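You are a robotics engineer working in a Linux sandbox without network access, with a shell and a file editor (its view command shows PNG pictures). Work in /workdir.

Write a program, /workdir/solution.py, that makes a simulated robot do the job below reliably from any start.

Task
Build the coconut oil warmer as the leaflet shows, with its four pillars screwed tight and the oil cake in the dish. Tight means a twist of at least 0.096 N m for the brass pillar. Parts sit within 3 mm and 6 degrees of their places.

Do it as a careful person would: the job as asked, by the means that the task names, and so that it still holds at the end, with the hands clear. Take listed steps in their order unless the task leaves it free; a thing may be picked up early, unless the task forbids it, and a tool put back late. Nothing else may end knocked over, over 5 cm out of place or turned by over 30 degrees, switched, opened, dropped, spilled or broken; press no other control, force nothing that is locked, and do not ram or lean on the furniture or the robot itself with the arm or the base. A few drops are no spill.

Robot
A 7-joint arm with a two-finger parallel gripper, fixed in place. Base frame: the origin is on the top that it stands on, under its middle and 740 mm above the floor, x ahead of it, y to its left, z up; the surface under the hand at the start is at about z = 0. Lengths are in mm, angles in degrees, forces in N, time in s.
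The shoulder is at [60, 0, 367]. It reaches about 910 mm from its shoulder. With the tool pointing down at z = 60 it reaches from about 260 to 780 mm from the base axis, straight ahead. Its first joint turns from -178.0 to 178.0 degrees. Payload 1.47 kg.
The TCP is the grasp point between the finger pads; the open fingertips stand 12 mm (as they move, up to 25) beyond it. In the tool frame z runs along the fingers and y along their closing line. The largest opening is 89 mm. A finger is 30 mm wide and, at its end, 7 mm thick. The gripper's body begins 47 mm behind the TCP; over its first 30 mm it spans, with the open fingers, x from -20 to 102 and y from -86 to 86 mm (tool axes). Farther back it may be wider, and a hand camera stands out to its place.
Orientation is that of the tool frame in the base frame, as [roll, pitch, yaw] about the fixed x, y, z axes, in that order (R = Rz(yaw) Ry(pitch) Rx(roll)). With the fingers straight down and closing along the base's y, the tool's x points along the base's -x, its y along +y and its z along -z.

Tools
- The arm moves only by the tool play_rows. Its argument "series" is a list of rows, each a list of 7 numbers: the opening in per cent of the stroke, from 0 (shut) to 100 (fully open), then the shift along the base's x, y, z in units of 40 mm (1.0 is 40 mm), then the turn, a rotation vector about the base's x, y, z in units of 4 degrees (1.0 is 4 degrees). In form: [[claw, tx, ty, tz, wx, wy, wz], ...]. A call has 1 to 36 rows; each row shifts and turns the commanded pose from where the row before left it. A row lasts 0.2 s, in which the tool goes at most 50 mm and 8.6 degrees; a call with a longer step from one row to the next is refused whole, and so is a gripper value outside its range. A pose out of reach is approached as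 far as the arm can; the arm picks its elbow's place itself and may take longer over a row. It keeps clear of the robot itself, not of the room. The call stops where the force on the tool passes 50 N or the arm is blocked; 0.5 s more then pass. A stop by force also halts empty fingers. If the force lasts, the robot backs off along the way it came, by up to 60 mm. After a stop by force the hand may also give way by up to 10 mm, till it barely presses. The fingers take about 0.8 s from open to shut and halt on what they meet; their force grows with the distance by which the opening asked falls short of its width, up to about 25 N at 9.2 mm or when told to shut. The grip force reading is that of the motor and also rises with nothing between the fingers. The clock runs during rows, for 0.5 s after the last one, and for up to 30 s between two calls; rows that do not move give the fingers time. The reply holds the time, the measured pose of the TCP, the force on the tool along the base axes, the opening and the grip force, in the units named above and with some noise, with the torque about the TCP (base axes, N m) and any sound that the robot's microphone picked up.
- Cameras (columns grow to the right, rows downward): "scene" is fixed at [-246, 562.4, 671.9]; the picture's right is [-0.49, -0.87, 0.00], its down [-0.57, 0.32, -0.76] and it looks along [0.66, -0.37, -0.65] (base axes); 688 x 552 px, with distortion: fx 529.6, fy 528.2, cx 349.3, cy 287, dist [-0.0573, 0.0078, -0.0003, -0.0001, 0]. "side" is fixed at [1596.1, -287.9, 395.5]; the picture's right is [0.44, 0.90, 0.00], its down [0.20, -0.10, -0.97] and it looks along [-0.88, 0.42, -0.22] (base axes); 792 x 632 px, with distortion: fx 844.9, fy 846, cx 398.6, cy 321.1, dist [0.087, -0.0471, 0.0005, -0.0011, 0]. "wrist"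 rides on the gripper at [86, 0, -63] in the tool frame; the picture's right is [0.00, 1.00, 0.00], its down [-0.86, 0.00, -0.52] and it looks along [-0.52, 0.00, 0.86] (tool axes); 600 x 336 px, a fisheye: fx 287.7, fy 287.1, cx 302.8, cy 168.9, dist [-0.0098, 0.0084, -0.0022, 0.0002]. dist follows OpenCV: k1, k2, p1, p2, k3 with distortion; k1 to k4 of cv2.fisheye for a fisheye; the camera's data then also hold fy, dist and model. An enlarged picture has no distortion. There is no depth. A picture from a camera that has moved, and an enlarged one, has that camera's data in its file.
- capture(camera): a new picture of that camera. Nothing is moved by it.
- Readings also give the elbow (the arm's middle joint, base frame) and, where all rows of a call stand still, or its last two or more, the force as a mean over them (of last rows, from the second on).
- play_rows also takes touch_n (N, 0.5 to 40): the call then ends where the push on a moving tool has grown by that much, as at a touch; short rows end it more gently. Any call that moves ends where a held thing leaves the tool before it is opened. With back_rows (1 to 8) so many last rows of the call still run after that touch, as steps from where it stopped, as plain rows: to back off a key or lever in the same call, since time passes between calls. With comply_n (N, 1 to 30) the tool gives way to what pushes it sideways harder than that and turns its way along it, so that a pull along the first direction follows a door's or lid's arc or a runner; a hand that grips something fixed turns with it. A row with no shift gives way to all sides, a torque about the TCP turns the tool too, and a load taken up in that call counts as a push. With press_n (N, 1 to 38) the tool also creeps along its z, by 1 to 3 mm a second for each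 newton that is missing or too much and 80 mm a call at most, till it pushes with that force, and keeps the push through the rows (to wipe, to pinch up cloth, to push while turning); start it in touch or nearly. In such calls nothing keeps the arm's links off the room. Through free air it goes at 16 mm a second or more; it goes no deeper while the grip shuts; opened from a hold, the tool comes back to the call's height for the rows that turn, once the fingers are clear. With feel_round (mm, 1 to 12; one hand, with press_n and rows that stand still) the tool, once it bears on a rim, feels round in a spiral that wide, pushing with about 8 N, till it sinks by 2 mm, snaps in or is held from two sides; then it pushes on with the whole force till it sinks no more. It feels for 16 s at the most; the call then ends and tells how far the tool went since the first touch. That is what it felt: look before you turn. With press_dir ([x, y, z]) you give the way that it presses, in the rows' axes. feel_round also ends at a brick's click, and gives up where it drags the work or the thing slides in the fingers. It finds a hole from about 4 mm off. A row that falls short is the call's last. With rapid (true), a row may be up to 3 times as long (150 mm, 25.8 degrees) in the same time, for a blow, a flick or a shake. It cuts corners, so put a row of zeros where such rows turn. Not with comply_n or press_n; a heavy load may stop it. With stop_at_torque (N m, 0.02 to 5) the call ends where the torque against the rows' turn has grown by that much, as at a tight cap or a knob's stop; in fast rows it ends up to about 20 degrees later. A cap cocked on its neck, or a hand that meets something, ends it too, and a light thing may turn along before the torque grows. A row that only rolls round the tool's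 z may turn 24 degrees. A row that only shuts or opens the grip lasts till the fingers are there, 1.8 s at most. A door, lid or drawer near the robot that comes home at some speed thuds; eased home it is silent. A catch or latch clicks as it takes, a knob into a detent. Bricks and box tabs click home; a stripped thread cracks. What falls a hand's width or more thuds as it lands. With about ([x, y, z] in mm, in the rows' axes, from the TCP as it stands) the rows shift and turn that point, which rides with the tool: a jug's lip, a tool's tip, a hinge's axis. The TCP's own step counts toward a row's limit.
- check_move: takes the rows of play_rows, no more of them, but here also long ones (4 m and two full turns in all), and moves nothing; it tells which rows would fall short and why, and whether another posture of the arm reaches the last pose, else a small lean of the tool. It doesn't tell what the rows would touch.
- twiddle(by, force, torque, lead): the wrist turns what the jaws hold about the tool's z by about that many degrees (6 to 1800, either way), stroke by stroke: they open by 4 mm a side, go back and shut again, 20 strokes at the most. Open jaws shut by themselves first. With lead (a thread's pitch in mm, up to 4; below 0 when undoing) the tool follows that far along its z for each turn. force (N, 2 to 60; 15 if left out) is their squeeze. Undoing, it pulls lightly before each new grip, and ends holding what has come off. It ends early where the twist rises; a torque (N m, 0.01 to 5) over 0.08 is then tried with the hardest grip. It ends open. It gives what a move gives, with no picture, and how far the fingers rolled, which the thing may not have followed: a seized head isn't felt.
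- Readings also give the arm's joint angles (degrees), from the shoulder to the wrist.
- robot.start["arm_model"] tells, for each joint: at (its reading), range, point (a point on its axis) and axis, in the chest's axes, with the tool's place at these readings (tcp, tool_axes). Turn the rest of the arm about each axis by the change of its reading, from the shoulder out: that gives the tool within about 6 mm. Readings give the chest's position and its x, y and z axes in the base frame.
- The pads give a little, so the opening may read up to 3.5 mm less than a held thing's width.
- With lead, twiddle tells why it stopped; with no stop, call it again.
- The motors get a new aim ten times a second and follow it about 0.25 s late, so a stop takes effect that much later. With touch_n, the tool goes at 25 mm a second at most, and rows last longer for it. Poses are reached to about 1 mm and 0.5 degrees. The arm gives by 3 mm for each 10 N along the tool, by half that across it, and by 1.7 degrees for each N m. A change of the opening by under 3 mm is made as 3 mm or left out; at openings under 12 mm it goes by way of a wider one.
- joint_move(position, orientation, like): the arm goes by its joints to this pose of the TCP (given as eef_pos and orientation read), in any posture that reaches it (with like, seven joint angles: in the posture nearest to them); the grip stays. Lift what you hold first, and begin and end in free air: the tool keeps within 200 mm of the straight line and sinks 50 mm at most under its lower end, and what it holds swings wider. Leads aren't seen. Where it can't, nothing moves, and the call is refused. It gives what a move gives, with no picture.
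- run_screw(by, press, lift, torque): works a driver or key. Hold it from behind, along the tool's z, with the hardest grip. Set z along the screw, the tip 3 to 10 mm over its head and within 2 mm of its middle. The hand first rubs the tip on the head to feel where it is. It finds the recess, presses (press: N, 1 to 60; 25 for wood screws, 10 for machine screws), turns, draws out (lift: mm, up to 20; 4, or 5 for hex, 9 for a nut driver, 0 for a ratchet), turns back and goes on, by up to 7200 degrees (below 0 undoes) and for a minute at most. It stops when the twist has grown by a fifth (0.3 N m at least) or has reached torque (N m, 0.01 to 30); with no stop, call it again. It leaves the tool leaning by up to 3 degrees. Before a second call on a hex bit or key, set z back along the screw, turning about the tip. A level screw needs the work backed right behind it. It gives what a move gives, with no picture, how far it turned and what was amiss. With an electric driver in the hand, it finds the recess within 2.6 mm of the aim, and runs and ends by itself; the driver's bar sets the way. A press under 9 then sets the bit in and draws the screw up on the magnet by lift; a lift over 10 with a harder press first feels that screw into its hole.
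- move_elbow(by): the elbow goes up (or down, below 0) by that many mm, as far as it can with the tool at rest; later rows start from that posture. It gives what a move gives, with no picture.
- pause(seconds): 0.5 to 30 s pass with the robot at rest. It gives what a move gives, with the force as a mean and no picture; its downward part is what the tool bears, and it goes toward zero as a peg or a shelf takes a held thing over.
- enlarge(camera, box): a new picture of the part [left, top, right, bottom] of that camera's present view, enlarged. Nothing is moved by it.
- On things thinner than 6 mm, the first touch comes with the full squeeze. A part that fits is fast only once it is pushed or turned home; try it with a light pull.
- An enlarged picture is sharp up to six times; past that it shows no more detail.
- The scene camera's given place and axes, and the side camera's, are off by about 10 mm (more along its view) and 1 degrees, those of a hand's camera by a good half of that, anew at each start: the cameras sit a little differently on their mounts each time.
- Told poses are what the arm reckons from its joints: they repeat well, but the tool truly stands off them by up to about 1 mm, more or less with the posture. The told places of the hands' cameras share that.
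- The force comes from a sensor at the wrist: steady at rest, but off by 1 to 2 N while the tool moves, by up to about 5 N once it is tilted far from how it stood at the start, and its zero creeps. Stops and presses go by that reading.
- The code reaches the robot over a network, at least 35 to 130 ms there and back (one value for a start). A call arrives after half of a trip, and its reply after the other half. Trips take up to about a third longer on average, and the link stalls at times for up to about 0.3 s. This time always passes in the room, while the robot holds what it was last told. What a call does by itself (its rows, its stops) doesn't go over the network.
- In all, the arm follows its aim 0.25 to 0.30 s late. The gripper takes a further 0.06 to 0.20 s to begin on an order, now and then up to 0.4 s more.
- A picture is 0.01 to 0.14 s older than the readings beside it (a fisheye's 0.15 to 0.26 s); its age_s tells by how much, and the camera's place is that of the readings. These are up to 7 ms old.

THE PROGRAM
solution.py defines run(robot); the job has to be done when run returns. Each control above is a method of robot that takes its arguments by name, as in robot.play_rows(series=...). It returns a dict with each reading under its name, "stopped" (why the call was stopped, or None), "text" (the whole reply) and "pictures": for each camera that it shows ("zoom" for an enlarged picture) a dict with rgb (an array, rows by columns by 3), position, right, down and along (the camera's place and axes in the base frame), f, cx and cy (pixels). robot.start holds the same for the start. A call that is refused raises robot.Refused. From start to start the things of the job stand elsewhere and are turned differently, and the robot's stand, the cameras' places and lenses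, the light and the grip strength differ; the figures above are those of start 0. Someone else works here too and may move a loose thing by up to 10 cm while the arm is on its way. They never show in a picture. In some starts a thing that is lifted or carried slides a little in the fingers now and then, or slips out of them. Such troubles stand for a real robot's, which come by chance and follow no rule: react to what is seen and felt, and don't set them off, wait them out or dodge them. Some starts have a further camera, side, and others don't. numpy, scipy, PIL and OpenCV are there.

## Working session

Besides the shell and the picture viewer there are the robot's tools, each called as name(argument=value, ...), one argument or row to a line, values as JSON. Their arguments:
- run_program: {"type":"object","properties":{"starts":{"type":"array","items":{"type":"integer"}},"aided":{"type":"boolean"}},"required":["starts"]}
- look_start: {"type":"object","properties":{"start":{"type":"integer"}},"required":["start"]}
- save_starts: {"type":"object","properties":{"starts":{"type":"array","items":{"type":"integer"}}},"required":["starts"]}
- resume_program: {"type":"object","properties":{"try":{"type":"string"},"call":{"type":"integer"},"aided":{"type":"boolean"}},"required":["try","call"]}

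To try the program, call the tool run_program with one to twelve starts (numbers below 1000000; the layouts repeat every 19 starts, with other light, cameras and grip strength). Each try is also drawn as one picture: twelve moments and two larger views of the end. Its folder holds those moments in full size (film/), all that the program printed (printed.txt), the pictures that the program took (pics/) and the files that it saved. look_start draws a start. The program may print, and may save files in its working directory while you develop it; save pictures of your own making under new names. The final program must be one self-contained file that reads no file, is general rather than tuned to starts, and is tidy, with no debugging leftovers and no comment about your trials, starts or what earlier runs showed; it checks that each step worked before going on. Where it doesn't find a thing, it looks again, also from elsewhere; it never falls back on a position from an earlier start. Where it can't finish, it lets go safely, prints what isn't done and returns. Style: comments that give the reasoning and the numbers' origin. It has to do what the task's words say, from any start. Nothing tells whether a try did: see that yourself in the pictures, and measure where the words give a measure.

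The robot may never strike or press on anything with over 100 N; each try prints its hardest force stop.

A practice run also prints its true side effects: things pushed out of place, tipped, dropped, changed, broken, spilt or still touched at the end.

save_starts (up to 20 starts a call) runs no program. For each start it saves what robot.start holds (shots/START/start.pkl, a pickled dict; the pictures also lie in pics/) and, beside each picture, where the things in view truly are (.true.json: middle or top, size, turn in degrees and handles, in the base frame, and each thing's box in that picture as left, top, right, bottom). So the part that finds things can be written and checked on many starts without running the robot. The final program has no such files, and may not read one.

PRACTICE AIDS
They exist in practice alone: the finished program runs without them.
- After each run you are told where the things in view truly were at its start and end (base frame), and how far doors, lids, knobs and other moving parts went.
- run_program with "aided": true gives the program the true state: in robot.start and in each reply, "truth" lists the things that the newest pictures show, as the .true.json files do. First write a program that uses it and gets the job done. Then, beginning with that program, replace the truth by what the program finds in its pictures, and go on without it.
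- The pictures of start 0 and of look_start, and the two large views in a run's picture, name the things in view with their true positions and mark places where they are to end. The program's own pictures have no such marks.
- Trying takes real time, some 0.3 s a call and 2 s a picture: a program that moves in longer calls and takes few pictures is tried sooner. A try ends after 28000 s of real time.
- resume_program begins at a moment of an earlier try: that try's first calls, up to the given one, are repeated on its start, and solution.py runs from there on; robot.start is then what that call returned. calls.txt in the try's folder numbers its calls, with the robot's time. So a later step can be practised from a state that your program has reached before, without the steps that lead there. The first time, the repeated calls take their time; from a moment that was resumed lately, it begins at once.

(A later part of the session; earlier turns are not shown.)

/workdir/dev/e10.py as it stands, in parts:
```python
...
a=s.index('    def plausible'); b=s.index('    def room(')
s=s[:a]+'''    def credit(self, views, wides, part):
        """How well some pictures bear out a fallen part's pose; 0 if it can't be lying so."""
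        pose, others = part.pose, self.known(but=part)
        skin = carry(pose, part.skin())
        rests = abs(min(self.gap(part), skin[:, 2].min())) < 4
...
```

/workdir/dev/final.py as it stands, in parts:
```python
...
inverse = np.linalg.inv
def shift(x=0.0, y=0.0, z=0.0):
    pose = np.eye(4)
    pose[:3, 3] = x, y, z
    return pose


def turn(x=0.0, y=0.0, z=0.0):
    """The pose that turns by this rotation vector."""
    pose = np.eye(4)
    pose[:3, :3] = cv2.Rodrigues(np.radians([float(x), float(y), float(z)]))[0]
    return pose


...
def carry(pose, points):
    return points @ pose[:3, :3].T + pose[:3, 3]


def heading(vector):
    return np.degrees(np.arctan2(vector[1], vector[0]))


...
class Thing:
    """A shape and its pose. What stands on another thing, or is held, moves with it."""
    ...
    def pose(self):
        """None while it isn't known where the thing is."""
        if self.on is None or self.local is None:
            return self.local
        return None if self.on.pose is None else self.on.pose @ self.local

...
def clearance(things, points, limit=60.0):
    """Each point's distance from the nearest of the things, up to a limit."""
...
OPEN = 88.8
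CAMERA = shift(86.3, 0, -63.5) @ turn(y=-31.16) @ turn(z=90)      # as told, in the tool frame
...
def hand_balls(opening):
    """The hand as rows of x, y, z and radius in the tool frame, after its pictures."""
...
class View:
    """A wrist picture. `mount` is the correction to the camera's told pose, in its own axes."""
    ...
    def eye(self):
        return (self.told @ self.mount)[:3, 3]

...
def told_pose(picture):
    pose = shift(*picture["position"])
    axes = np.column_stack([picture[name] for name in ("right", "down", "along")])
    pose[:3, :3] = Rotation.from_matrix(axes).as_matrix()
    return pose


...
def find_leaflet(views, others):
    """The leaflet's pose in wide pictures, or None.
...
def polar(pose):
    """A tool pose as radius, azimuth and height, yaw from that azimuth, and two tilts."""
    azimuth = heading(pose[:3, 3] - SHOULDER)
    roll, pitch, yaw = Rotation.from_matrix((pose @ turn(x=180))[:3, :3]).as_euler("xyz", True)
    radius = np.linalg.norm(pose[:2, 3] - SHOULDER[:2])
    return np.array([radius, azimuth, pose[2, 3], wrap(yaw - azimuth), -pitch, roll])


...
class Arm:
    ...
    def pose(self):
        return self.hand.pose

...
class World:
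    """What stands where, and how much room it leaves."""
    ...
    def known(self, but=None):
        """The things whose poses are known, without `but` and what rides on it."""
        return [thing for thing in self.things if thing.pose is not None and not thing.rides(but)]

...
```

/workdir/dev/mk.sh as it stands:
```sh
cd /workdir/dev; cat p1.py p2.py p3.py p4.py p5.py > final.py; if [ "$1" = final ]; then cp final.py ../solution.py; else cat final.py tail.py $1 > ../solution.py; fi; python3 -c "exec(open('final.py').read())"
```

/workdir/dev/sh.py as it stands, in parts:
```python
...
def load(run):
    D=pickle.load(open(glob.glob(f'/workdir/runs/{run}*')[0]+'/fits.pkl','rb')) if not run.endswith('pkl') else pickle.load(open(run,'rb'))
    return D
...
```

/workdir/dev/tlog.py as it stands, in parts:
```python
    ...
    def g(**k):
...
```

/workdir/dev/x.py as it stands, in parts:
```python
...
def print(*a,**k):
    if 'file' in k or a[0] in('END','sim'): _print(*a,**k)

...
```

```bash
cd /workdir/runs; grep "NEAR\|LEAFLET\|est-true\|lower\|choose_grasp [cdl]\|choose_seating [cdlp]\|DONE" 037_start75/log.txt | grep -v "sight slate\|pillar" | cut -c1-200; echo; grep "NEAR\|LEAFLET\|est-true\|lower [cd]\|DONE\|centre_cake" 037_start71/log.txt | grep -v "sight slate\|pillar" | cut -c1-200 | tail -24;  sed -n '/^3[4-9][0-9] \|^4[0-9][0-9] /p' 036_start75/calls.txt | awk '$2>815 && $2<1010 {printf "%s:%s ",$2,substr($4,1,4)}' | fold -w 200
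```

```text
   0.0    LEAFLET [405.0, -25.0, 133.0] 178.0 est None
 702.3 #248 choose_grasp cup [424.  21.  30. -40.  -0.  -0.] open 59.4 theta 0 out [ 0.  0. 45.] (1s)
 711.5    #255 NEAR leaflet 44 [  0.  74. -60.  10.] [424.  21.  29. -40.  -0.  -0.] [0.6, 0.4, 0.1] [ 29.  31.  -6. 136.  13.  14.  30.] [233.9, 89.1, 591.0]
 715.3    #256 NEAR leaflet 44 [  0.  74. -60.  10.] [424.  21.  29. -40.  -0.  -0.] [0.5, 0.3, 0.1] [ 29.  31.  -6. 136.  13.  14.  30.] [233.9, 89.1, 591.0]
 722.4 #262 choose_seating cup [517.  33.  49. -23.   0.  -0.] fall 0  (1s)
 741.1 #277 lower cup True off [0.02 0.43 0.7 ] lean 0.3 F [0.4, 0.4, 0.2] (12s)
 747.1 #283 advance cup DONE off [-0.09  0.17  0.  ] (4s)
 787.3 #314 lower tealight True off [ 0.32 -0.48  3.04] lean 0.2 F [0.3, 0.3, -0.1] (11s)
 793.1 #320 advance tealight DONE off [ 0.07 -0.06  0.  ] (4s)
 793.1 #321 choose_grasp chimney [618.  52.  55.   0.  -0.  -0.] open 74 theta 0 out [ 0.  0. 45.] (1s)
 812.2 #335 choose_seating chimney [516.  33.  74. -23.   0.  -0.] fall 0  (1s)
 830.3 #347 lower chimney True off [0.54 0.64 0.33] lean 0.1 F [0.6, 0.2, 0.2] (12s)
 836.0 #353 advance chimney DONE off [0.47 0.33 0.  ] (4s)
 845.0 #360 sight plate 0.93 est-true [ 0.42 -0.16] true [215.0, 239.0, 16.0] (1s)
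 856.3 #369 choose_seating plate [496.  29. 118. -30.  -0.  -0.] fall 0  (1s)
 874.3 #381 lower plate True off [0.13 0.4  0.99] lean 0.1 F [0.3, 0.1, -2.1] (10s)
 880.0 #387 sight plate 0.88 est-true [ 0.49 -1.12] true [493.0, 282.0, 102.0] (2s)
 880.0 #387 advance plate DONE off [ 0.1  -0.09  0.  ] (4s)
 880.0 #388 choose_grasp dish [825.  37.  45.   0.  40.  -0.] open 74 theta 40 out [ 0.  0. 45.] (1s)
 890.9 #395 sight dish 0.00 est-true [38.7  78.61] true [684.0, 422.0, 21.0] (1s)
 895.6 #401 choose_grasp dish [755.  34.  44.   0.  15.  -0.] open 74 theta 15 out [ 0.  0. 45.] (1s)
 901.1 #405 sight dish 1.00 est-true [ 0.67 -1.56] true [684.0, 422.0, 21.0] (1s)
 913.0 #414 choose_seating dish [518.  33. 140.   0.  15.   0.] fall 0  (1s)
 931.2 #427 lower dish True off [0.61 0.59 0.53] lean 0.1 F [0.5, 0.3, 0.2] (13s)
 937.1 #433 sight dish 0.94 est-true [ 0.65 -1.51] true [493.0, 282.0, 117.0] (2s)
 937.1 #433 advance dish DONE off [-0.02 -0.19  0.  ] (5s)
 937.1 #434 choose_grasp cake [619.   0.  34. -30.   0.  -0.] open 55.2 theta 0 out [ 0.  0. 45.] (1s)
 937.1    #436 NEAR leaflet 18 [  0.  73. -58.  10.] [619.   0. 162. -30.  -0.   0.] [0.4, 0.3, 0.1] [  8.  40. -10.  89.   8.  52.  25.] [287.1, 23.9, 558.0]
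 942.5    #437 NEAR leaflet 16 [  0.  73. -58.  10.] [619.   0. 114. -30.   0.  -0.] [0.3, 0.3, 0.1] [  8.  44. -10.  90.   9.  47.  25.] [300.8, 26.2, 540.0]
 945.3 #439 sight cake 1.00 est-true [ 0.56 -0.89] true [679.0, 5.0, 9.0] (1s)
 945.3    #440 NEAR leaflet 17 [  0.  73. -58.  10.] [619.   0. 114. -30.   0.  -0.] [0.1, 0.4, 0.1] [  8.  45. -10.  89.   9.  47.  25.] [300.9, 25.7, 539.1]
 946.4    #441 NEAR leaflet 17 [  0.  73. -58.  10.] [619.   0.  34. -30.  -0.  -0.] [0.3, 0.2, -0.1] [ 7. 54. -8. 87. 10. 40. 24.] [326.9, 25.2, 495.9]
 950.4    #442 NEAR leaflet 17 [  0.  73. -58.  10.] [619.   0.  34. -30.  -0.  -0.] [0.2, 0.2, 0.0] [ 7. 54. -8. 87. 10. 40. 24.] [326.9, 25.2, 495.9]
 951.2    #443 NEAR leaflet 18 [ -18.   28. -130.   20.] [619.   0.  34. -30.  -0.  -0.] [0.3, 0.2, -0.1] [ 7. 54. -8. 87. 10. 40. 24.] [326.9, 25.2, 495.9]
 953.4    #445 NEAR leaflet 19 [  0.  67. -53.  10.] [619.   0.  79. -30.  -0.  -0.] [0.2, 0.3, -0.4] [ 8. 49. -9. 89. 10. 44. 24.] [313.2, 24.9, 521.9]
 956.7 #448 choose_seating cake [516.  33. 164.  -4.   1.  -0.] fall 20  (8s)
 956.7    #450 NEAR leaflet 19 [  0.  67. -53.  10.] [619.   0. 151. -30.  -0.  -0.] [0.4, 0.3, -0.2] [  8.  41. -10.  89.   8.  51.  25.] [290.0, 24.0, 554.9]
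 980.8 #462 lower cake True off [-0.02 -0.08 20.24] lean 0.3 F [0.3, 0.3, -0.3] (11s)
 986.7 #468 sight cake 0.93 est-true [ 0.54 -0.45] true [492.0, 280.0, 119.0] (2s)
 986.7 #468 advance cake DONE off [-0.98 -1.25  0.  ] (5s)
 986.7 #469 choose_grasp lid [549.  61.  41.   0.  -0.  -0.] open 32 theta 0 out [ 0.  0. 45.] (1s)
 992.6 #473 sight lid 0.95 est-true [ 0.31 -0.94] true [330.0, 478.0, 15.0] (1s)
1003.8 #482 choose_seating lid [516.  33. 174.  -4.  -0.  -0.] fall 0  (1s)
1020.3 #495 lower lid True off [ 0.94  0.06 -0.37] lean 0.2 F [0.4, 0.2, 0.6] (14s)
1026.0 #501 sight lid 0.85 est-true [ 0.72 -1.02] true [494.0, 282.0, 147.0] (2s)
1026.0 #501 advance lid DONE off [1.15 0.12 0.  ] (5s)
1026.0 #502 choose_grasp dipper [633.  22. 118.   0.  -0.  -0.] open 36 theta 0 out [ 0.  0. 45.] (1s)
1045.9 #519 choose_seating dipper [455.  44. 132.   0.   1.   0.] fall 0  (1s)
1067.5 #531 lower dipper True off [-0.03  0.    0.14] lean 0.0 F [0.2, 0.2, 0.6] (13s)
1073.2 #537 advance dipper DONE off [0.87 0.93 0.  ] (5s)
1115.4 #567 lower brush True off [0.32 0.25 1.6 ] lean 0.1 F [0.4, 0.5, 0.8] (12s)
1121.0 #573 advance brush DONE off [-0.78 -0.18  0.  ] (5s)
1129.2 #581 sight lid 0.98 est-true [ 0.39 -0.77] true [494.0, 282.0, 147.0] (2s)
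1129.2 #581 advance lid DONE off [ 0.9  -0.02  0.  ] (7s)
1134.0 #586 advance dipper DONE off [0.37 0.49 0.  ] (7s)
1138.6 #591 advance brush DONE off [-0.81 -0.36  0.  ] (8s)

 976.6    #456 NEAR leaflet 19 [-13.  42.  15.   2.] [599.   7.  44.   0.  -0.  -0.] [0.4, -0.4, -0.4] [ 19.  50. -13.  94.  16.  38. -10.] [308.2, 72.0, 515.1]
 977.4    #457 NEAR leaflet 23 [-13.  34.  19.   2.] [599.   7.  43.  -0.  -0.   0.] [0.7, -0.4, -0.4] [ 18.  50. -13.  94.  16.  38. -10.] [308.0, 71.0, 515.0]
 980.4    #459 NEAR leaflet 40 [  0.  74. -59.  10.] [598.   7.  88.   0.  -0.   0.] [0.3, -0.4, -1.4] [ 19.  45. -14.  95.  15.  42. -10.] [293.0, 68.1, 539.0]
 999.1 #473 lower dish True off [0.67 0.01 0.28] lean 0.1 F [0.4, -0.2, -0.3] (13s)
1004.9 #479 sight dish 1.00 est-true [0.58 0.58] true [410.0, 215.0, 117.0] (2s)
1004.9 #479 advance dish DONE off [ 0.62 -0.05  0.  ] (4s)
1012.5 #485 sight cake 1.00 est-true [1.51 0.17] true [590.0, 426.0, 9.0] (1s)
1046.7 #508 lower cake True off [ 1.01 -0.44 20.13] lean 0.1 F [0.1, -0.4, 0.2] (12s)
1052.3 #514 sight cake 0.95 est-true [0.32 0.79] true [415.0, 213.0, 119.0] (2s)
1072.2 #528 centre_cake cake [412.  32. 232.  -2.  -0.   0.] w0.0 g21.5 e-2 (22s)
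1072.2 #530 sight cake 0.95 est-true [0.16 0.27] true [413.0, 215.0, 119.0] (2s)
1090.9 #544 centre_cake cake [411.  32. 232.  -2.   0.   0.] w0.0 g22.0 e-0 (20s)
1090.9 #546 sight cake 0.98 est-true [0.39 0.68] true [412.0, 215.0, 119.0] (2s)
1090.9 #546 advance cake DONE off [1.7  0.16 0.  ] (4s)
1098.8 #552 sight lid 0.94 est-true [0.53 0.65] true [49.0, 289.0, 15.0] (1s)
1136.5 #583 sight lid 0.80 est-true [1.2  0.89] true [410.0, 215.0, 147.0] (2s)
1136.5 #583 advance lid DONE off [0.51 0.21 0.  ] (4s)
1172.8 #611 lower dipper True off [-0.12  0.13 -0.53] lean 0.2 F [-0.2, -0.5, -0.1] (14s)
1178.4 #617 advance dipper DONE off [0.97 0.36 0.  ] (5s)
1220.4 #651 advance brush DONE off [0.18 0.12 0.  ] (5s)
1228.6 #659 sight lid 0.79 est-true [1.12 0.53] true [410.0, 215.0, 147.0] (2s)
1228.6 #659 advance lid DONE off [0.41 0.11 0.  ] (7s)
1233.4 #664 advance dipper DONE off [1.04 0.38 0.  ] (7s)
1237.8 #669 advance brush DONE off [-0.06 -0.02  0.  ] (7s)
831.3:play 833.3:play 834.4:paus 834.5:enla 835.3:enla 835.7:chec 835.9:chec 838.3:play 840.3:play 842.3:play 843.4:paus 843.5:enla 844.5:play 848.5:play 849.3:play 850.1:play 850.9:play 852.6:play 85
3.7:paus 855.9:play 857.0:paus 857.1:enla 857.5:chec 857.8:chec 860.0:play 862.2:play 864.4:play 865.4:paus 865.5:enla 865.9:enla 867.5:play 869.8:play 871.1:play 872.0:play 872.8:play 873.5:play 874.
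4:play 877.0:play 878.0:play 879.6:play 881.6:play 882.7:paus 882.8:enla 883.7:enla 884.5:chec 884.7:chec 886.8:play 888.8:play 890.8:play 892.6:play 893.6:paus 893.7:enla 894.7:play 898.7:play 899.5:
play 900.3:play 901.1:play 901.9:play 903.6:play 904.7:paus 906.9:play 908.0:paus 908.0:enla 908.4:chec 908.7:chec 912.3:play 913.4:paus 913.4:enla 913.8:enla 915.7:play 917.9:play 919.3:play 920.1:pl
ay 921.0:play 921.8:play 922.5:play 924.6:play 942.4:play 944.2:play 945.8:play 946.8:play 948.8:play 949.9:paus 950.0:enla 951.1:enla 951.7:chec 952.9:chec 955.8:play 956.9:move 958.9:play 960.0:move
 963.0:play 964.0:move 965.8:play 966.9:paus 967.0:enla 967.9:play 971.9:play 972.7:play 973.5:play 974.3:play 975.5:play 976.6:paus 978.8:play 979.9:paus 979.9:enla 984.5:chec 985.2:chec 987.2:play 9
91.0:play 992.1:paus 992.1:enla 992.4:enla 994.2:play 996.5:play 998.1:play 998.9:play 1001.1:play 1002.3:play 1003.9:play 1005.9:play 1006.9:paus 1007.0:enla 1008.1:enla 1008.7:chec 1009.0:chec 
```

```bash
cd /workdir/dev; grep "calibrate\|prepare" ../runs/037_start75/log.txt | cut -c1-330; cat > t38.py <<'EOF'
exec(open('final.py').read())
import json,glob,os,pickle
from PIL import Image,ImageDraw
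np.set_printoptions(precision=1,suppress=True,linewidth=170)
S=pickle.load(open('/workdir/runs/037_start75/states.pkl','rb'))[0]; mount=S['mount']
T=Thing('leaflet',shift(405,-25)@turn(z=178)@shift(y=-96.5)@turn(x=60)); E=S['things'][9][1]
print('true',T.pose[:3,3],heading(T.pose[:,0]),'est in 037',E[:3,3],heading(E[:,0]))
def pic(f):
    d=json.load(open(f[:-4]+'.json')); d['rgb']=np.array(Image.open(f).convert('RGB')); return d
fs=sorted(glob.glob('/workdir/runs/036_start75/pics/*.png')); print(list(pic(fs[5]).keys()))
sel=[f for f in fs if 455<int(os.path.basename(f)[:3])<510]
o=Image.new('RGB',(1500,430)); D=ImageDraw.Draw(o)
for i,f in enumerate(sel):
    P=told_pose(pic(f))@inverse(CAMERA); b=hand_balls(55); g=clearance([T],carry(P,b[:,:3]),200.)-b[:,3]
    print(f[-12:],polar(P),round(g.min()),b[g.argmin()])
    m=Image.open(f).convert('RGB'); m.thumbnail((248,200)); o.paste(m,(i%6*250,i//6*215+14)); D.text((i%6*250,i//6*215),f[-12:])
o.save('/workdir/v/a.png')
W=World(Thing('hand',np.eye(4)))
for t,(on,loc,_) in zip(W.things,S['things']): t.on=None if on is None else W.things[on]; t.local=loc
V=[]
for f in [f for f in fs if 'wrist' in f][-2:]:
    p=pic(f); b=hand_balls(OPEN); b[:,:3]=carry(told_pose(p)@inverse(CAMERA),b[:,:3]); V.append(View(p,mount,b))
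E=find_leaflet(V,W.known(but=W['leaflet'])); print('est in 036',E[:3,3],heading(E[:,0]))
EOF
python3 t38.py
```

```text
  39.4 #29 calibrate [ 4.04 -0.01  7.36] [ 0.25 -0.65 -0.05] (47s)
  57.1 #45 prepare {'slate': (465, 281, 179), 'plate': (215, 239, -1), 'rack': (691, 284, -163), 'cup': (457, 150, 0), 'chimney': (442, 485, 0), 'dish': (723, 501, 0), 'lid': (330, 478, 0), 'tealight': (277, 372, 0), 'cake': (679, 4, 0), 'leaflet': (412, 70, 178)} (98s)
true [408.4  71.4   0. ] 178.0 est in 037 [411.6  69.7   0. ] 177.70991106813483
['position', 'right', 'down', 'along', 'f', 'cx', 'cy', 'age_s', 'rgb']
459_zoom.png [452.3  32.7 197.3   1.9  43.4   1.2] 155 [   0.    0. -170.   45.]
460_zoom.png [452.3  32.7 197.3   1.9  43.4   1.2] 155 [   0.    0. -170.   45.]
472_zoom.png [619.    0.4 113.9 -30.    0.1  -0.2] 19 [  0.   72.9 -58.   10. ]
482_zoom.png [618.8   0.4  78.1 -30.2   0.1   0. ] 18 [  0.   72.9 -58.   10. ]
488_zoom.png [512.9  33.  243.6  -3.9   1.4  -0.3] 155 [   0.    0. -170.   45.]
489_zoom.png [512.9  33.  243.6  -3.9   1.4  -0.3] 155 [   0.    0. -170.   45.]
500_zoom.png [510.4  33.  243.1  -3.9   2.1  -0.1] 155 [   0.    0. -170.   45.]
501_zoom.png [510.4  33.  243.2  -3.9   2.1  -0.1] 155 [   0.    0. -170.   45.]
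507_zoom.png [548.5  60.5 120.4  -0.3   0.    0.1] 155 [   0.    0. -170.   45.]
est in 036 [406.3  73.4   0. ] 178.88022155223408
```

View /workdir/v/a.png

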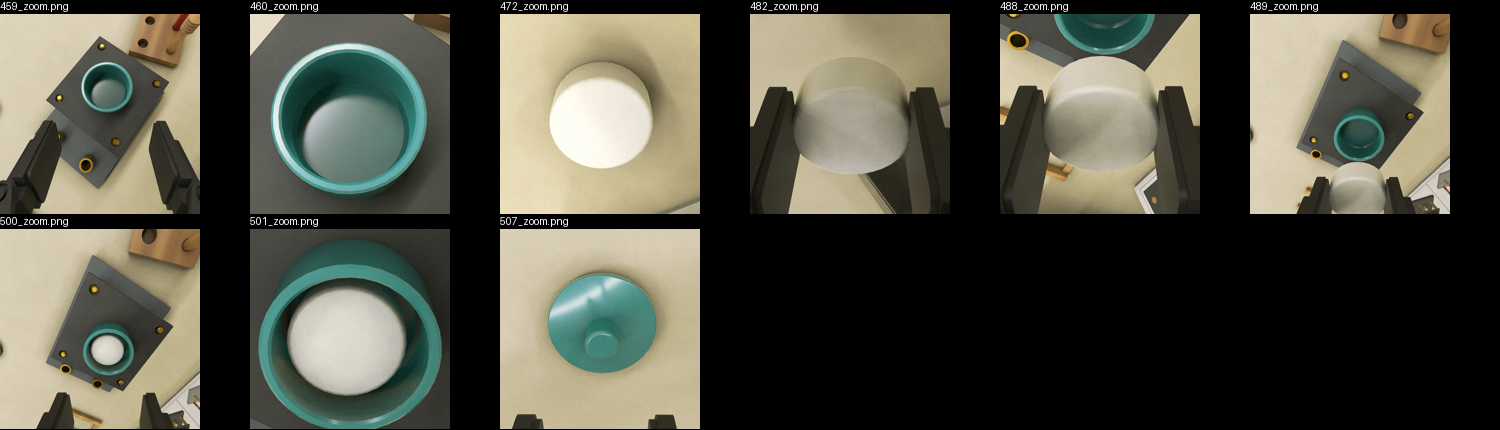

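```bash
cd /workdir/dev; sh mk.sh final; cmp final_035.py ../solution.py && echo same; wc -l ../solution.py p*.py; ls /workdir; ls /workdir/dev | head -100
```

```text
same
  1920 ../solution.py
   333 p1.py
   412 p2.py
   211 p3.py
   417 p4.py
   374 p4_025.py
   474 p4_old.py
   547 p5.py
   440 p5_022.py
   498 p5_025.py
   534 p5_031.py
  6160 total
dev
kin0.py
pics
runs
shots
solution.py
start0
v
a.txt
b.txt
b1.py
b2.py
b3.py
bak026
bak033
base0.pkl
base1.pkl
base2.pkl
bx.py
c1.py
drop.py
drop2.py
e.py
e1.py
e10.py
e11.py
e12.py
e13.py
e2.py
e3.py
e4.py
e5.py
e6.py
e7.py
e8.py
e9.py
ed.py
final.py
final_035.py
fl.py
g1.py
g10.py
g11.py
g12.py
g2.py
g3.py
g4.py
g5.py
g6.py
g7.py
g8.py
g9.py
geo.py
h0.pkl
h1.pkl
ik.py
lib0.py
m1.py
m35.txt
m36.txt
mc.py
mc0.txt
mc1.txt
mc2.py
mc3.py
mc3_0.pkl
mc3_1.pkl
mc_l0.pkl
mc_l1.pkl
mc_lb0.pkl
mc_lb1.pkl
mc_m0.pkl
mc_m1.pkl
mc_mb0.pkl
mc_mb1.pkl
meas.py
mk.sh
mkres.py
mont.py
p1.py
p2.py
p3.py
p4.py
p4_025.py
p4_old.py
p5.py
p5_022.py
p5_025.py
p5_031.py
rec.py
res.py
s1.py
s2.py
s3.py
sh.py
sh2.py
t1.py
t10.py
t11.py
t12.py
t13.py
t14.py
t15.py
t16.py
t17.py
t18.py
t19.py
t2.py
```

```bash
cd /workdir/dev; cat p5.py
```

```text
# ------------------------------------------------------------------------------ the job

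# How each part is gripped: its width there, and the fingertips' height over its underside.
# Low parts are held high, so that the fingers stay over the rims that they go into. The
# plate is wider than the hand opens, so one finger goes into its middle hole.
GRIPS = {"pillar": (18, 44), "cup": (43.4, 6.5), "tealight": (36.6, 7), "chimney": (58, 34),
         "plate": (41.6, -3), "dish": (58, 22), "cake": (39.2, 10), "lid": (16, 16.5),
         "dipper": (20, 88), "brush": (16, 96)}
PLATE_GRIP_OFFSET = 38.2        # from the plate's middle to midway between those fingers
HOVER = 80.0            # from so far back along the fingers a part is in mid-picture
STEEPEST = 52.0         # a tool tilted further has its body or camera on the table
LIFT = 45.0             # takes a part out of the 17 mm deep rack, even if it slides on the way
TIGHT = 0.16            # N m: well over the 0.096 asked, to allow for the sensor's error
MISHAPS = 7             # so many troubles in one step mean that it can't be done


class Seat:
    """A part's pose on its host, or on the table if there is none.

    The part sinks by `depth` into its fit. Where the fingers can't follow, it may be let go
    up to `fall` higher. It counts as there within `play`, and the task's 6 degrees.
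    """

    def __init__(self, host, local, depth=0, fall=0, play=3):
        self.host, self.local, self.depth, self.fall, self.play = host, local, depth, fall, play

    @property
    def pose(self):
        return self.local if self.host is None else self.host.pose @ self.local

    def holds(self, part):
        return apart(part.pose, self.pose) < self.play and lean(part.pose) < 6


def grasp_pose(part, yaw, tilt, bite=0.0):
    """The tool pose that grips a part; the tilt is about the closing line, so the pads lie flat."""
    width, tips = GRIPS[part.kind]
    pose = part.pose @ shift(z=tips) @ tool_turn(yaw, tilt)
    # A tilted finger has a low corner. Gripping near it keeps it off the table.
    if part.kind == "plate":
        return pose @ shift(7 * pose[2, 0], PLATE_GRIP_OFFSET, bite - fingertip(width))
    return pose @ shift(np.clip(30 * pose[2, 0], -10, 10), 0, bite - fingertip(width))


def least_lean(part, grasp):
    """How far a part gripped so, in its own frame, still leans when the tool is as flat as can be."""
    camera_low = grasp[2, 0] < 0 and GRIPS[part.kind][1] < 30
    return 180 - lean(grasp) - (31 if camera_low else STEEPEST - 5)


def awkwardness(pose):
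    """A cost for tilting the tool, above all sideways, and for turning the last joint far."""
    if 180 - lean(pose) > STEEPEST:
        return np.inf
    _, _, _, yaw, tilt, roll = polar(pose)
    sideways = abs(tilt * np.sin(np.radians(yaw)))
    return abs(tilt) + sideways + tilt ** 2 / 60 + 2 * abs(roll) + abs(yaw) / 40


class Job:
    def __init__(self, robot):
        self.robot, self.arm = robot, Arm(robot)
        self.world = World(self.arm.hand)
        self.scout = Scout(robot, self.arm, self.world)
        self.slate = self.world["slate"]
        self.balks = []         # tool poses at which something went wrong

    def cheapest(self, trials, weigh):
        """Of (cost, choice), the cheapest that has room and that the arm says it can reach.

        `weigh` turns a choice into its further cost, its tool poses and its outcome, or None.
        What went wrong once may do so again, so another turn of the tool is then preferred.
        """
        queue = sorted((cost, n, choice, None)
                       for n, (cost, choice) in enumerate(trials) if cost < np.inf)
        while queue:
            cost, n, choice, poses = heapq.heappop(queue)
            if poses is None:
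                weighed = weigh(*choice)
                if weighed:
                    further, poses, outcome = weighed
                    for balk in self.balks:
                        further += 60 * any(alike(pose, balk, 10, 25) for pose in poses)
                    heapq.heappush(queue, (cost + further, n, outcome, poses))
                continue
            way = np.linspace(polar(self.arm.aim), polar(poses[0]), 6)
            if self.arm.reaches([from_polar(450, *step[1:]) for step in way] + poses):
                return choice
        return None

    # ---- taking a part

    def way_out(self, part, grasp, balls):
        """The shift that frees a gripped part: straight out, or from under an overhang aslant."""
        ways = [part.pose[:3, 2]]
        if part.on is None and self.world.gap(part) > -4:
            ways = [UP] + [0.9 * toward(angle) + 0.45 * UP for angle in range(0, 360, 30)]
            # The part needs less room than the hand, since it may start in touch with something.
            balls = np.vstack([balls, part.balls(inverse(grasp) @ part.pose, -4)])
        most, out = 0, None
        for way in ways:
            poses = [shift(*share * LIFT * way) @ grasp for share in np.linspace(0.2, 1, 6)]
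            gaps = self.world.room(poses, balls, but=[part, self.world["rest"]])[0]
            if gaps.min() > 2.5 and gaps[-1] > most and self.world.arm_fits(poses[-1:]):
                most, out = gaps[-1], shift(*LIFT * way)
                if most > 15 or (way is UP and most > gaps[0] - 1):
                    break
        return out

    def choose_grasp(self, part):
        """The tool's pose in the part's frame, its opening and its way out; None if there is no room.

        Tool and grip are as upright as reach and room allow. A part on its side is thus
        taken aslant, so that the tool can stand it up by tilting as far the other way.
        """
        width, world = GRIPS[part.kind][0], self.world
        # Grips to try, the best first: how far up the part, and how much deeper along the fingers.
        ups = (0, 12, 24, -24) if part.kind == "pillar" else (0,)
        bites = (8, 5.5, 3, 0) if lean(part.pose) > 20 else (0, -2.5, -5)

        def weigh(yaw, tilt, up):
            for bite, gap in product(bites, (8, 4)):
                grasp = shift(*up * part.pose[:3, 2]) @ grasp_pose(part, yaw, tilt, bite)
                poses = [grasp @ shift(z=-back) for back in (HOVER, 45, 25, 10, 0)]
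                if not world.arm_fits(poses[::4]):
                    return None
                balls = hand_balls(width + 2 * gap)
                gaps, floor = np.min(world.room(poses, balls, but=[part, world["rest"]]), 1)
                own = clearance([part], carry(grasp, balls[:, :3])) - balls[:, 3]
                if gaps > 2.5 and floor > 1.5 and own.min() > -1:
                    out = self.way_out(part, grasp, balls)
                    if out is not None:
                        # Half of the rest's strips aren't there, so at a pinch they are risked.
                        gaps = world.room(poses, balls, but=[part])[0].min()
                        cost = 2 * max(0, 12 - gaps) + 300 * (gaps < 2.5)
                        cost += 8 - gap + 20 * bites.index(bite)
                        outcome = inverse(part.pose) @ grasp, width + 2 * gap, out
                        return cost, poses + [out @ grasp], outcome
            return None

        yaws = np.arange(0.0, 360, 10 if part.round else 90)
        if part.round and lean(part.pose) < 1:      # one of them is to lie in the arm's plane
            yaws += polar(part.pose)[1] - heading(part.pose[:, 0])
        trials = []
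        for yaw, tilt in product(yaws, range(-140, 141, 5)):
            left = least_lean(part, tool_turn(yaw, tilt))
            cost = awkwardness(grasp_pose(part, yaw, tilt)) + tilt ** 2 / 60
            cost += 40 * (left > 0) + 200 * (left > part.safe_lean)     # each means a further grip
            trials += [(cost + 2 * abs(up), (yaw, tilt, up)) for up in ups]
        return self.cheapest(trials, weigh)

    def approach(self, part, grasp, opening):
        """Hovers before a tool pose in a part's frame, and looks. False if the part lies otherwise."""
        scout, rack, expected = self.scout, self.world["rack"], part.pose @ grasp
        scout.travel(expected @ shift(z=-HOVER), opening)
        if part.on is not rack:
            seen = scout.sight(part)
        elif scout.sight(rack):
            seen = scout.sight(part, 0.8, sway=13)      # as far as the rack's holes let it lean
        else:
            rack.lose()
            return False
        if not seen:
            part.likely.append(part.pose)
            part.lose()
        return seen and alike(part.pose @ grasp, expected, 7, 15)

    def reach_for(self, grasp):
        """Goes the last stretch along the fingers, ready to stop at a touch."""
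        arm = self.arm
        arm.go([grasp @ shift(z=-HOVER)])
        if not arm.follow([grasp], 5.0, touch_n=6):
            arm.settle(grasp, np.zeros((1, 3)))
        elif apart(arm.pose, grasp) < 4:
            arm.go([arm.pose @ shift(z=-1)])
        else:
            raise Trouble("the fingers met something on their way down")

    def drag(self, touch, move, force):
        """Sets the shut fingertips on a part's top, which they meet at `touch`, and moves them."""
        arm = self.arm
        arm.go([shift(z=HOVER) @ touch])
        arm.go([shift(z=20) @ touch], 15.0)
        if not arm.follow([shift(z=4) @ touch], 3.0, touch_n=4):
            arm.settle(shift(z=4) @ touch, np.zeros((1, 3)))
            arm.follow([shift(z=-3) @ touch], 0.6, touch_n=2)
        if abs(arm.pose[2, 3] - touch[2, 3]) > 2:
            raise Trouble("the fingertips didn't come down on the part")
        # They press with 1 N or so by now, and the arm gives by 0.3 mm for each further newton.
        pressed = shift(z=-0.3 * (force - 1)) @ arm.pose
        arm.go([pressed, shift(*move) @ pressed], 1.0)
        self.withdraw()

    def drag_clear(self, part):
        """Rolls or slides a part on its side, which the fingers can't get round, toward the open."""
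        world, axis, skin = self.world, part.pose[:3, 2], carry(part.pose, part.skin())
        top = part.middle() + (part.solids[0].radius + fingertip(0)) * UP

        def weigh(angle, lead, along, yaw):
            # Rolling, it goes half as far as the fingertips, and has to stay under their 30 mm.
            way, rolls = toward(heading(axis) + angle), angle % 180 > 0
            gain = (lead + 12 if rolls else 40) * way
            place = top + along * axis - lead * way
            touch, move = shift(*place) @ tool_turn(heading(way) + yaw), gain * (1 + rolls)
            poses = [shift(*offset) @ touch for offset in (HOVER * UP, 30 * UP, 0 * UP, move)]
            if (world.arm_fits(poses) and min(world.gap(part, gain / 2), world.gap(part, gain)) > -1.5
                    and world.room(poses, hand_balls(0), but=[part])[0].min() > 1.5):
                crowding = 60 - clearance(world.known(but=part), skin + gain).mean()
                outcome = inverse(part.pose) @ touch, move, gain
                return 5 * crowding + awkwardness(touch), poses, outcome
            return None

        trials = [(abs(trial[2]) / 4, trial)
                  for trial in product(range(0, 360, 90), (4, 0, -4, -8), (0, 20, -20), (0, 180))]
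        choice = lying(part.pose) and self.cheapest(trials, weigh)
        if not choice:
            part.lose()         # so that it is looked at anew
            raise Trouble(f"the hand has no way to the {part.kind}")
        touch, move, gain = choice
        if self.approach(part, touch, 0):
            self.drag(part.pose @ touch, move, 6)
            part.put(shift(*gain) @ part.pose)
            if not self.scout.sight(part):
                part.lose()

    def pick(self, part):
        """Takes a part, unless it turns out not to be where it was thought."""
        arm, (width, tips) = self.arm, GRIPS[part.kind]
        choice = self.choose_grasp(part)
        if choice is None:
            # A pillar that has fallen among the others comes free once these are taken.
            for twin in self.world.things:
                racked = twin.kind == part.kind and twin is not part and twin.on is self.world["rack"]
                if racked and apart(twin.pose, part.pose) < 180 and self.choose_grasp(twin):
                    return part.trade(twin)
            return self.drag_clear(part)
        grasp, opening, out = choice
        if not self.approach(part, grasp, opening):
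            return
        self.reach_for(part.pose @ grasp)
        arm.grip(0)
        arm.rest()
        if not self.feels(part) or arm.opening > width + 5:
            raise Trouble(f"the fingers closed to {arm.opening} mm on the {part.kind}")
        part.likely = [part.pose]
        # The fingers have centred the part between them.
        centre = 0 if part.round else PLATE_GRIP_OFFSET + (width - arm.opening) / 2
        local = inverse(arm.pose) @ part.pose
        part.on, part.local = arm.hand, shift(y=-centre - carry(local, tips * UP)[1]) @ local
        arm.go([out @ arm.aim], 6.0)
        arm.rest()
        self.check_hold(part)

    def feels(self, part):
        """Whether the shut fingers are still held apart by the part; the pads give by 3.5 mm."""
        return self.arm.opening > GRIPS[part.kind][0] - 6

    def check_hold(self, part):
        """Sees how a part lies in the fingers, where it may have slid or swung."""
        if not self.feels(part):
            raise Trouble(f"the {part.kind} has slipped out")
        view, before = self.arm.close_up(part, 10), part.local
        pivot = self.arm.pose @ shift(z=fingertip(self.arm.opening) - 8)
        trials = [(SURE - 0.05, before)]
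        # Seen end-on, a part fits a false tilt about as well, so a freer fit has to be clearly better.
        for doubt, slide, swing in ((0, 1, 1), (0.04, 4, 4), (0.08, 12, 20)):
            part.local = before
            reach = [slide, 1, slide, min(swing / 2, 1.5), swing, 2 * (not part.round)]
            trials.append((self.world.fit([view], part, reach, pivot) - doubt, part.local))
            if doubt and trials[-1][0] > 0.76:
                break
        part.local = best(trials)[1]

    # ---- seating a part

    def hand_at(self, part, seat, spin, fall):
        return shift(z=fall) @ seat.pose @ turn(z=spin) @ inverse(part.local)

    def choose_seating(self, part, seat):
        """The part's turn about its axis and its fall, with which the hand has room at a seat."""
        world, shut, opened = self.world, hand_balls(self.arm.opening), hand_balls(self.arm.opening + 9)

        def weigh(spin):
            for fall in range(seat.fall + 1):
                goal = self.hand_at(part, seat, spin, fall)
                poses = [shift(z=up) @ goal for up in (HOVER, 45, 25, 10, 0)]
                poses += [goal @ shift(z=-back) for back in (25, HOVER)]
                if not world.arm_fits(poses[::2]):
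                    return None
                gaps, floor = world.room(poses, np.vstack([shut, opened]))
                if min(gaps.min(), floor.min()) > 0.7:
                    return 3 * fall + 2 * max(0, 12 - gaps[:4].min()), poses, (spin, fall)
            return None

        return self.cheapest([(awkwardness(self.hand_at(part, seat, spin, 0)), [spin])
                              for spin in range(0, 360, 10 if part.round else 90)], weigh)

    def lower(self, part, seat, spin, fall):
        """Lowers a part into its seat by touch. False if it meets something higher, or nothing."""
        arm = self.arm
        goal = self.hand_at(part, seat, spin, fall)
        feet = [(0, 0, 0)] if part.round else [(*corner, 0) for corner in CORNERS]
        above = max(seat.depth - fall, 0) + 3
        arm.go([shift(z=arm.pose[2, 3] - goal[2, 3]) @ goal])
        arm.go([shift(z=above + 12) @ goal], 15.0)
        if arm.follow([shift(z=above) @ goal], 3.0, touch_n=5):
            return False
        arm.settle(shift(z=above) @ goal, carry(part.local, np.array(feet, float)))
        if not arm.follow([shift(z=-4.0 * (fall == 0)) @ goal], 1.5, touch_n=4) and not fall:
            return False
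        # What is well inside a deep socket can only sink further once it is let go.
        slack = 8 if seat.depth > 20 and not fall else 2.5
        if arm.pose[2, 3] - goal[2, 3] > slack and self.feels(part) and not fall:
            arm.act("play_rows", series=[[arm.claw, 0, 0, 0, 0, 0, 0]] * 5,
                    press_n=8, feel_round=3, press_dir=[0, 0, -1])
        return arm.pose[2, 3] - goal[2, 3] < slack and self.feels(part)

    def withdraw(self):
        self.arm.go([self.arm.pose @ shift(z=-25)], 6.0)
        self.arm.go([self.arm.aim @ shift(z=25 - HOVER)], 20.0)
        self.arm.rest()

    def place(self, part, seat):
        """Brings the held part to a seat. False if its grip doesn't suit that."""
        arm, scout = self.arm, self.scout
        choice = self.choose_seating(part, seat)
        if choice is None:
            return False
        spin, fall = choice
        expected = self.hand_at(part, seat, spin, fall)
        scout.travel(shift(z=HOVER) @ expected)
        self.check_hold(part)
        if seat.host and not scout.sight(self.slate):
            self.slate.lose()
            return True
        # After a slide in the fingers, the room round the hand has to be judged anew.
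        if not alike(self.hand_at(part, seat, spin, fall), expected, 3, 3):
            return True
        if seat.host is None:
            self.lower_here()
        elif not self.lower(part, seat, spin, fall):
            raise Trouble(f"the {part.kind} won't go down into its place")
        part.put(seat.pose @ turn(z=spin), seat.host)
        arm.grip(arm.opening + 9)
        self.withdraw()
        return True

    def put_down(self, part):
        """Sets a part on the table where it can be gripped better.

        It goes on its foot, or nearly so, or else on its side: best with its top toward the arm.
        """
        spots = [shift(*spot) @ turn(z=polar(shift(*spot))[1]) for spot in self.world.free_spots()]
        attitudes = [(0, 0)] + [(share * part.safe_lean, yaw) for share in (0.5, 1) for yaw in (0, 180)]
        attitudes += [(90, yaw) for yaw in (180, 160, -160, 0, 90, -90) if part.round]
        for (angle, yaw), spot in product(attitudes, spots):
            def leaning(angle):
                aside, up = np.sin(np.radians(angle)) * np.array([-part.height / 2, part.radius])
                return spot @ turn(z=yaw) @ shift(aside, 0, up) @ turn(y=angle)

            seat = Seat(None, leaning(angle), fall=int(5 + angle / 6))
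            rest = leaning(90 * (angle == 90))
            regrip = self.choose_seating(part, seat) and self.choose_grasp(Thing(part.kind, rest))
            if regrip and least_lean(part, regrip[0]) < part.safe_lean and self.place(part, seat):
                if part is not self.world.held:
                    part.likely, part.fallen = [rest], True
                    part.lose()         # it is still to be seen how it has settled
                return
        raise Trouble(f"there is no way to put the {part.kind} down")

    def confirm(self, part, seat):
        """Whether a look shows the part in its seat. What isn't seen there counts as lost."""
        scout, slate_seen = self.scout, False
        # A part that was found in its seat after a fall is taken to sit flat there.
        part.put(seat.pose @ turn(z=heading(part.pose[:, 0]) - heading(seat.pose[:, 0])), seat.host)
        # The slender parts lean as far as their fit allows, and show too little when seen end-on.
        margin, sway = (0.8, 4) if part.height > 80 else (seat.play, 0)
        here = [None] * int(apart(self.arm.pose, seat.pose) < 250)
        for lookout in here + scout.lookouts(seat.pose[:3, 3]):
            if (lookout is None or scout.try_travel(lookout)) and scout.sight(self.slate):
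                slate_seen = True
                if scout.sight(part, margin, sway):
                    return seat.holds(part)
        (part if slate_seen else self.slate).lose()
        return False

    def stand_over(self, place, opening):
        """Hovers with the tool upright over a place on the slate. Returns its turn there."""
        def weigh(attitude):
            poses = [shift(*place + [0, 0, up]) @ attitude for up in (HOVER, 0)]
            return (0, poses, attitude) if self.world.arm_fits(poses) else None

        attitudes = [tool_turn(yaw) for yaw in range(0, 360, 10)]
        attitude = self.cheapest([(awkwardness(shift(*place) @ a), [a]) for a in attitudes], weigh)
        if attitude is None:
            raise Trouble("the hand can't stand upright over the slate")
        self.scout.travel(shift(*place + [0, 0, HOVER]) @ attitude, opening)
        if not self.scout.sight(self.slate):
            self.slate.lose()
            raise Trouble("the slate has been moved")
        return attitude

    def screw_down(self, pillar, seat):
        """Grips a pillar that stands on its stud, and turns it till it is tight."""
        arm = self.arm
        pillar.put(seat.pose, self.slate)
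        # It is gripped high, so that the turning knuckles pass over its neighbours.
        attitude = self.stand_over(grasp_pose(pillar, 0, 0, -12)[:3, 3], GRIPS["pillar"][0] + 16)
        self.reach_for(shift(*grasp_pose(pillar, 0, 0, -12)[:3, 3]) @ attitude)
        # The thread takes four turns, and one call makes three.
        for _ in range(4):
            reply = arm.act("twiddle", by=1800, force=15, torque=TIGHT, lead=1)
            arm.claw = 100 * arm.opening / OPEN
            if "rose to the torque" in reply["text"]:
                seat.local = shift(*seat.local[:2, 3], SLATE_TOP)
                pillar.put(seat.pose, self.slate)
                return self.withdraw()
        raise Trouble("a pillar doesn't get tight")

    def centre_cake(self, cake, seat):
        """The cake may land up to 5 mm off the dish's middle. Shut fingertips slide it there."""
        top = (18 + fingertip(0)) * UP
        attitude = self.stand_over(cake.pose[:3, 3] + top, 0)
        self.drag(shift(*cake.pose[:3, 3] + top) @ attitude, seat.pose[:2, 3] - cake.pose[:2, 3], 2.7)
        cake.put(seat.pose, seat.host)

    # ---- the steps

    def advance(self, part, seat):
        """Does what comes next for a part. True once it is seen where it belongs."""
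        self.scout.search([thing for thing in self.world.things if thing.kind != "rest"])
        if part is self.world.held:
            part.likely[1:] = [seat.pose]
            if not self.place(part, seat):
                self.put_down(part)
        elif not seat.holds(part):
            self.pick(part)
        elif not self.confirm(part, seat):
            return False
        elif part.kind == "pillar" and seat.local[2, 3] > SLATE_TOP:
            self.screw_down(part, seat)
        elif part.kind == "cake" and apart(part.pose, seat.pose) > 1.8:
            self.centre_cake(part, seat)
        else:
            return True
        return False

    def lower_here(self):
        """Goes straight down till what is in the fingers touches something."""
        self.arm.follow([shift(z=-self.arm.pose[2, 3]) @ self.arm.pose], 5.0, touch_n=4)

    def recover(self):
        """Backs off after a trouble, and takes note of what is no longer where it was."""
        arm, scout, part = self.arm, self.scout, self.world.held
        arm.act("pause", seconds=1)
        self.balks.append(arm.pose)
        if part and self.feels(part):
            arm.follow([shift(z=25) @ arm.pose], 6.0, touch_n=8)
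            return
        if part and arm.opening > 3:        # it hangs by its very end
            self.lower_here()
        if part:
            part.lose()
        if arm.opening > 3 and arm.reading["gripper_force"] > 1:
            arm.grip(arm.opening + 9)
        if arm.pose[2, 3] < 250:
            arm.follow([arm.pose @ shift(z=-HOVER)], 8.0)
            # What the empty hand met may not be where it was thought.
            place = arm.pose[:3, 3] * [1, 1, 0]
            if not part and scout.calibrated and scout.stand_back(place):
                scout.review(place, 200, LOOKS)

    def persist(self, action):
        """Repeats an action till it says that it is done, and recovers from its troubles."""
        mishaps = mended = 0
        for _ in range(5 * MISHAPS):
            try:
                if mended < mishaps:
                    self.recover()
                    mended = mishaps
                if action():
                    return
            except (Trouble, self.robot.Refused):
                mishaps += 1
                if mishaps == MISHAPS:
                    raise
        raise Trouble("it keeps coming out wrong")

    def prepare(self):
        if not self.scout.calibrated:
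            self.scout.unfold()
            self.scout.calibrate()
        self.scout.survey()
        self.scout.search(self.world.loose)
        return True

    def steps(self):
        """The leaflet's steps in their order, each as a part and its seat."""
        world, slate = self.world, self.slate
        pillars = [thing for thing in world.things if thing.kind == "pillar"]
        steps = [(pillar, Seat(slate, shift(*stud, 24), 6)) for pillar, stud in zip(pillars, STUDS)]
        steps += [(world["cup"], Seat(slate, shift(*RING, SLATE_TOP), 4, fall=1)),
                  (world["tealight"], Seat(world["cup"], shift(z=6), 8, fall=8)),
                  (world["chimney"], Seat(slate, shift(*RING, SLATE_TOP), 14)),
                  (world["plate"], Seat(slate, shift(*RING, SLATE_TOP + 78), 11)),
                  # The dish is aimed at the slate's ring, lest each part's play add to the last's.
                  (world["dish"], Seat(slate, shift(*RING, SLATE_TOP + 76), 10)),
                  (world["cake"], Seat(world["dish"], shift(z=14), 28, fall=30, play=7)),
                  (world["lid"], Seat(world["dish"], shift(z=37), 5))]
        return steps + [(world[kind], Seat(slate, shift(*at, SLATE_TOP), 26))
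                        for kind, at in SOCKETS.items()]

    def let_go(self):
        """Sets down what is in the hand: on a bare spot, or else right where it is."""
        arm, world = self.arm, self.world
        with contextlib.suppress(Trouble, self.robot.Refused):
            self.recover()
            if world.held:
                self.put_down(world.held)
        if world.held:
            self.lower_here()
            arm.grip(arm.opening + 9)
            arm.follow([arm.pose @ shift(z=-HOVER)], 8.0)

    def build(self):
        left = self.steps()
        # At the end the parts that lie on top are checked once more, from well clear of them.
        on_top = left[-3:]
        try:
            self.persist(self.prepare)
            while left:
                self.persist(lambda: self.advance(*left[0]))
                left.pop(0)
            left = on_top
            self.scout.stand_back(self.slate.pose[:3, 3])
            while left:
                self.persist(lambda: self.advance(*left[0]))
                left.pop(0)
        except (Trouble, self.robot.Refused) as trouble:
            self.let_go()
            print(f"Stopped, because {trouble}. Not done:", ", ".join(part.kind for part, _ in left))


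def run(robot):
    Job(robot).build()
```

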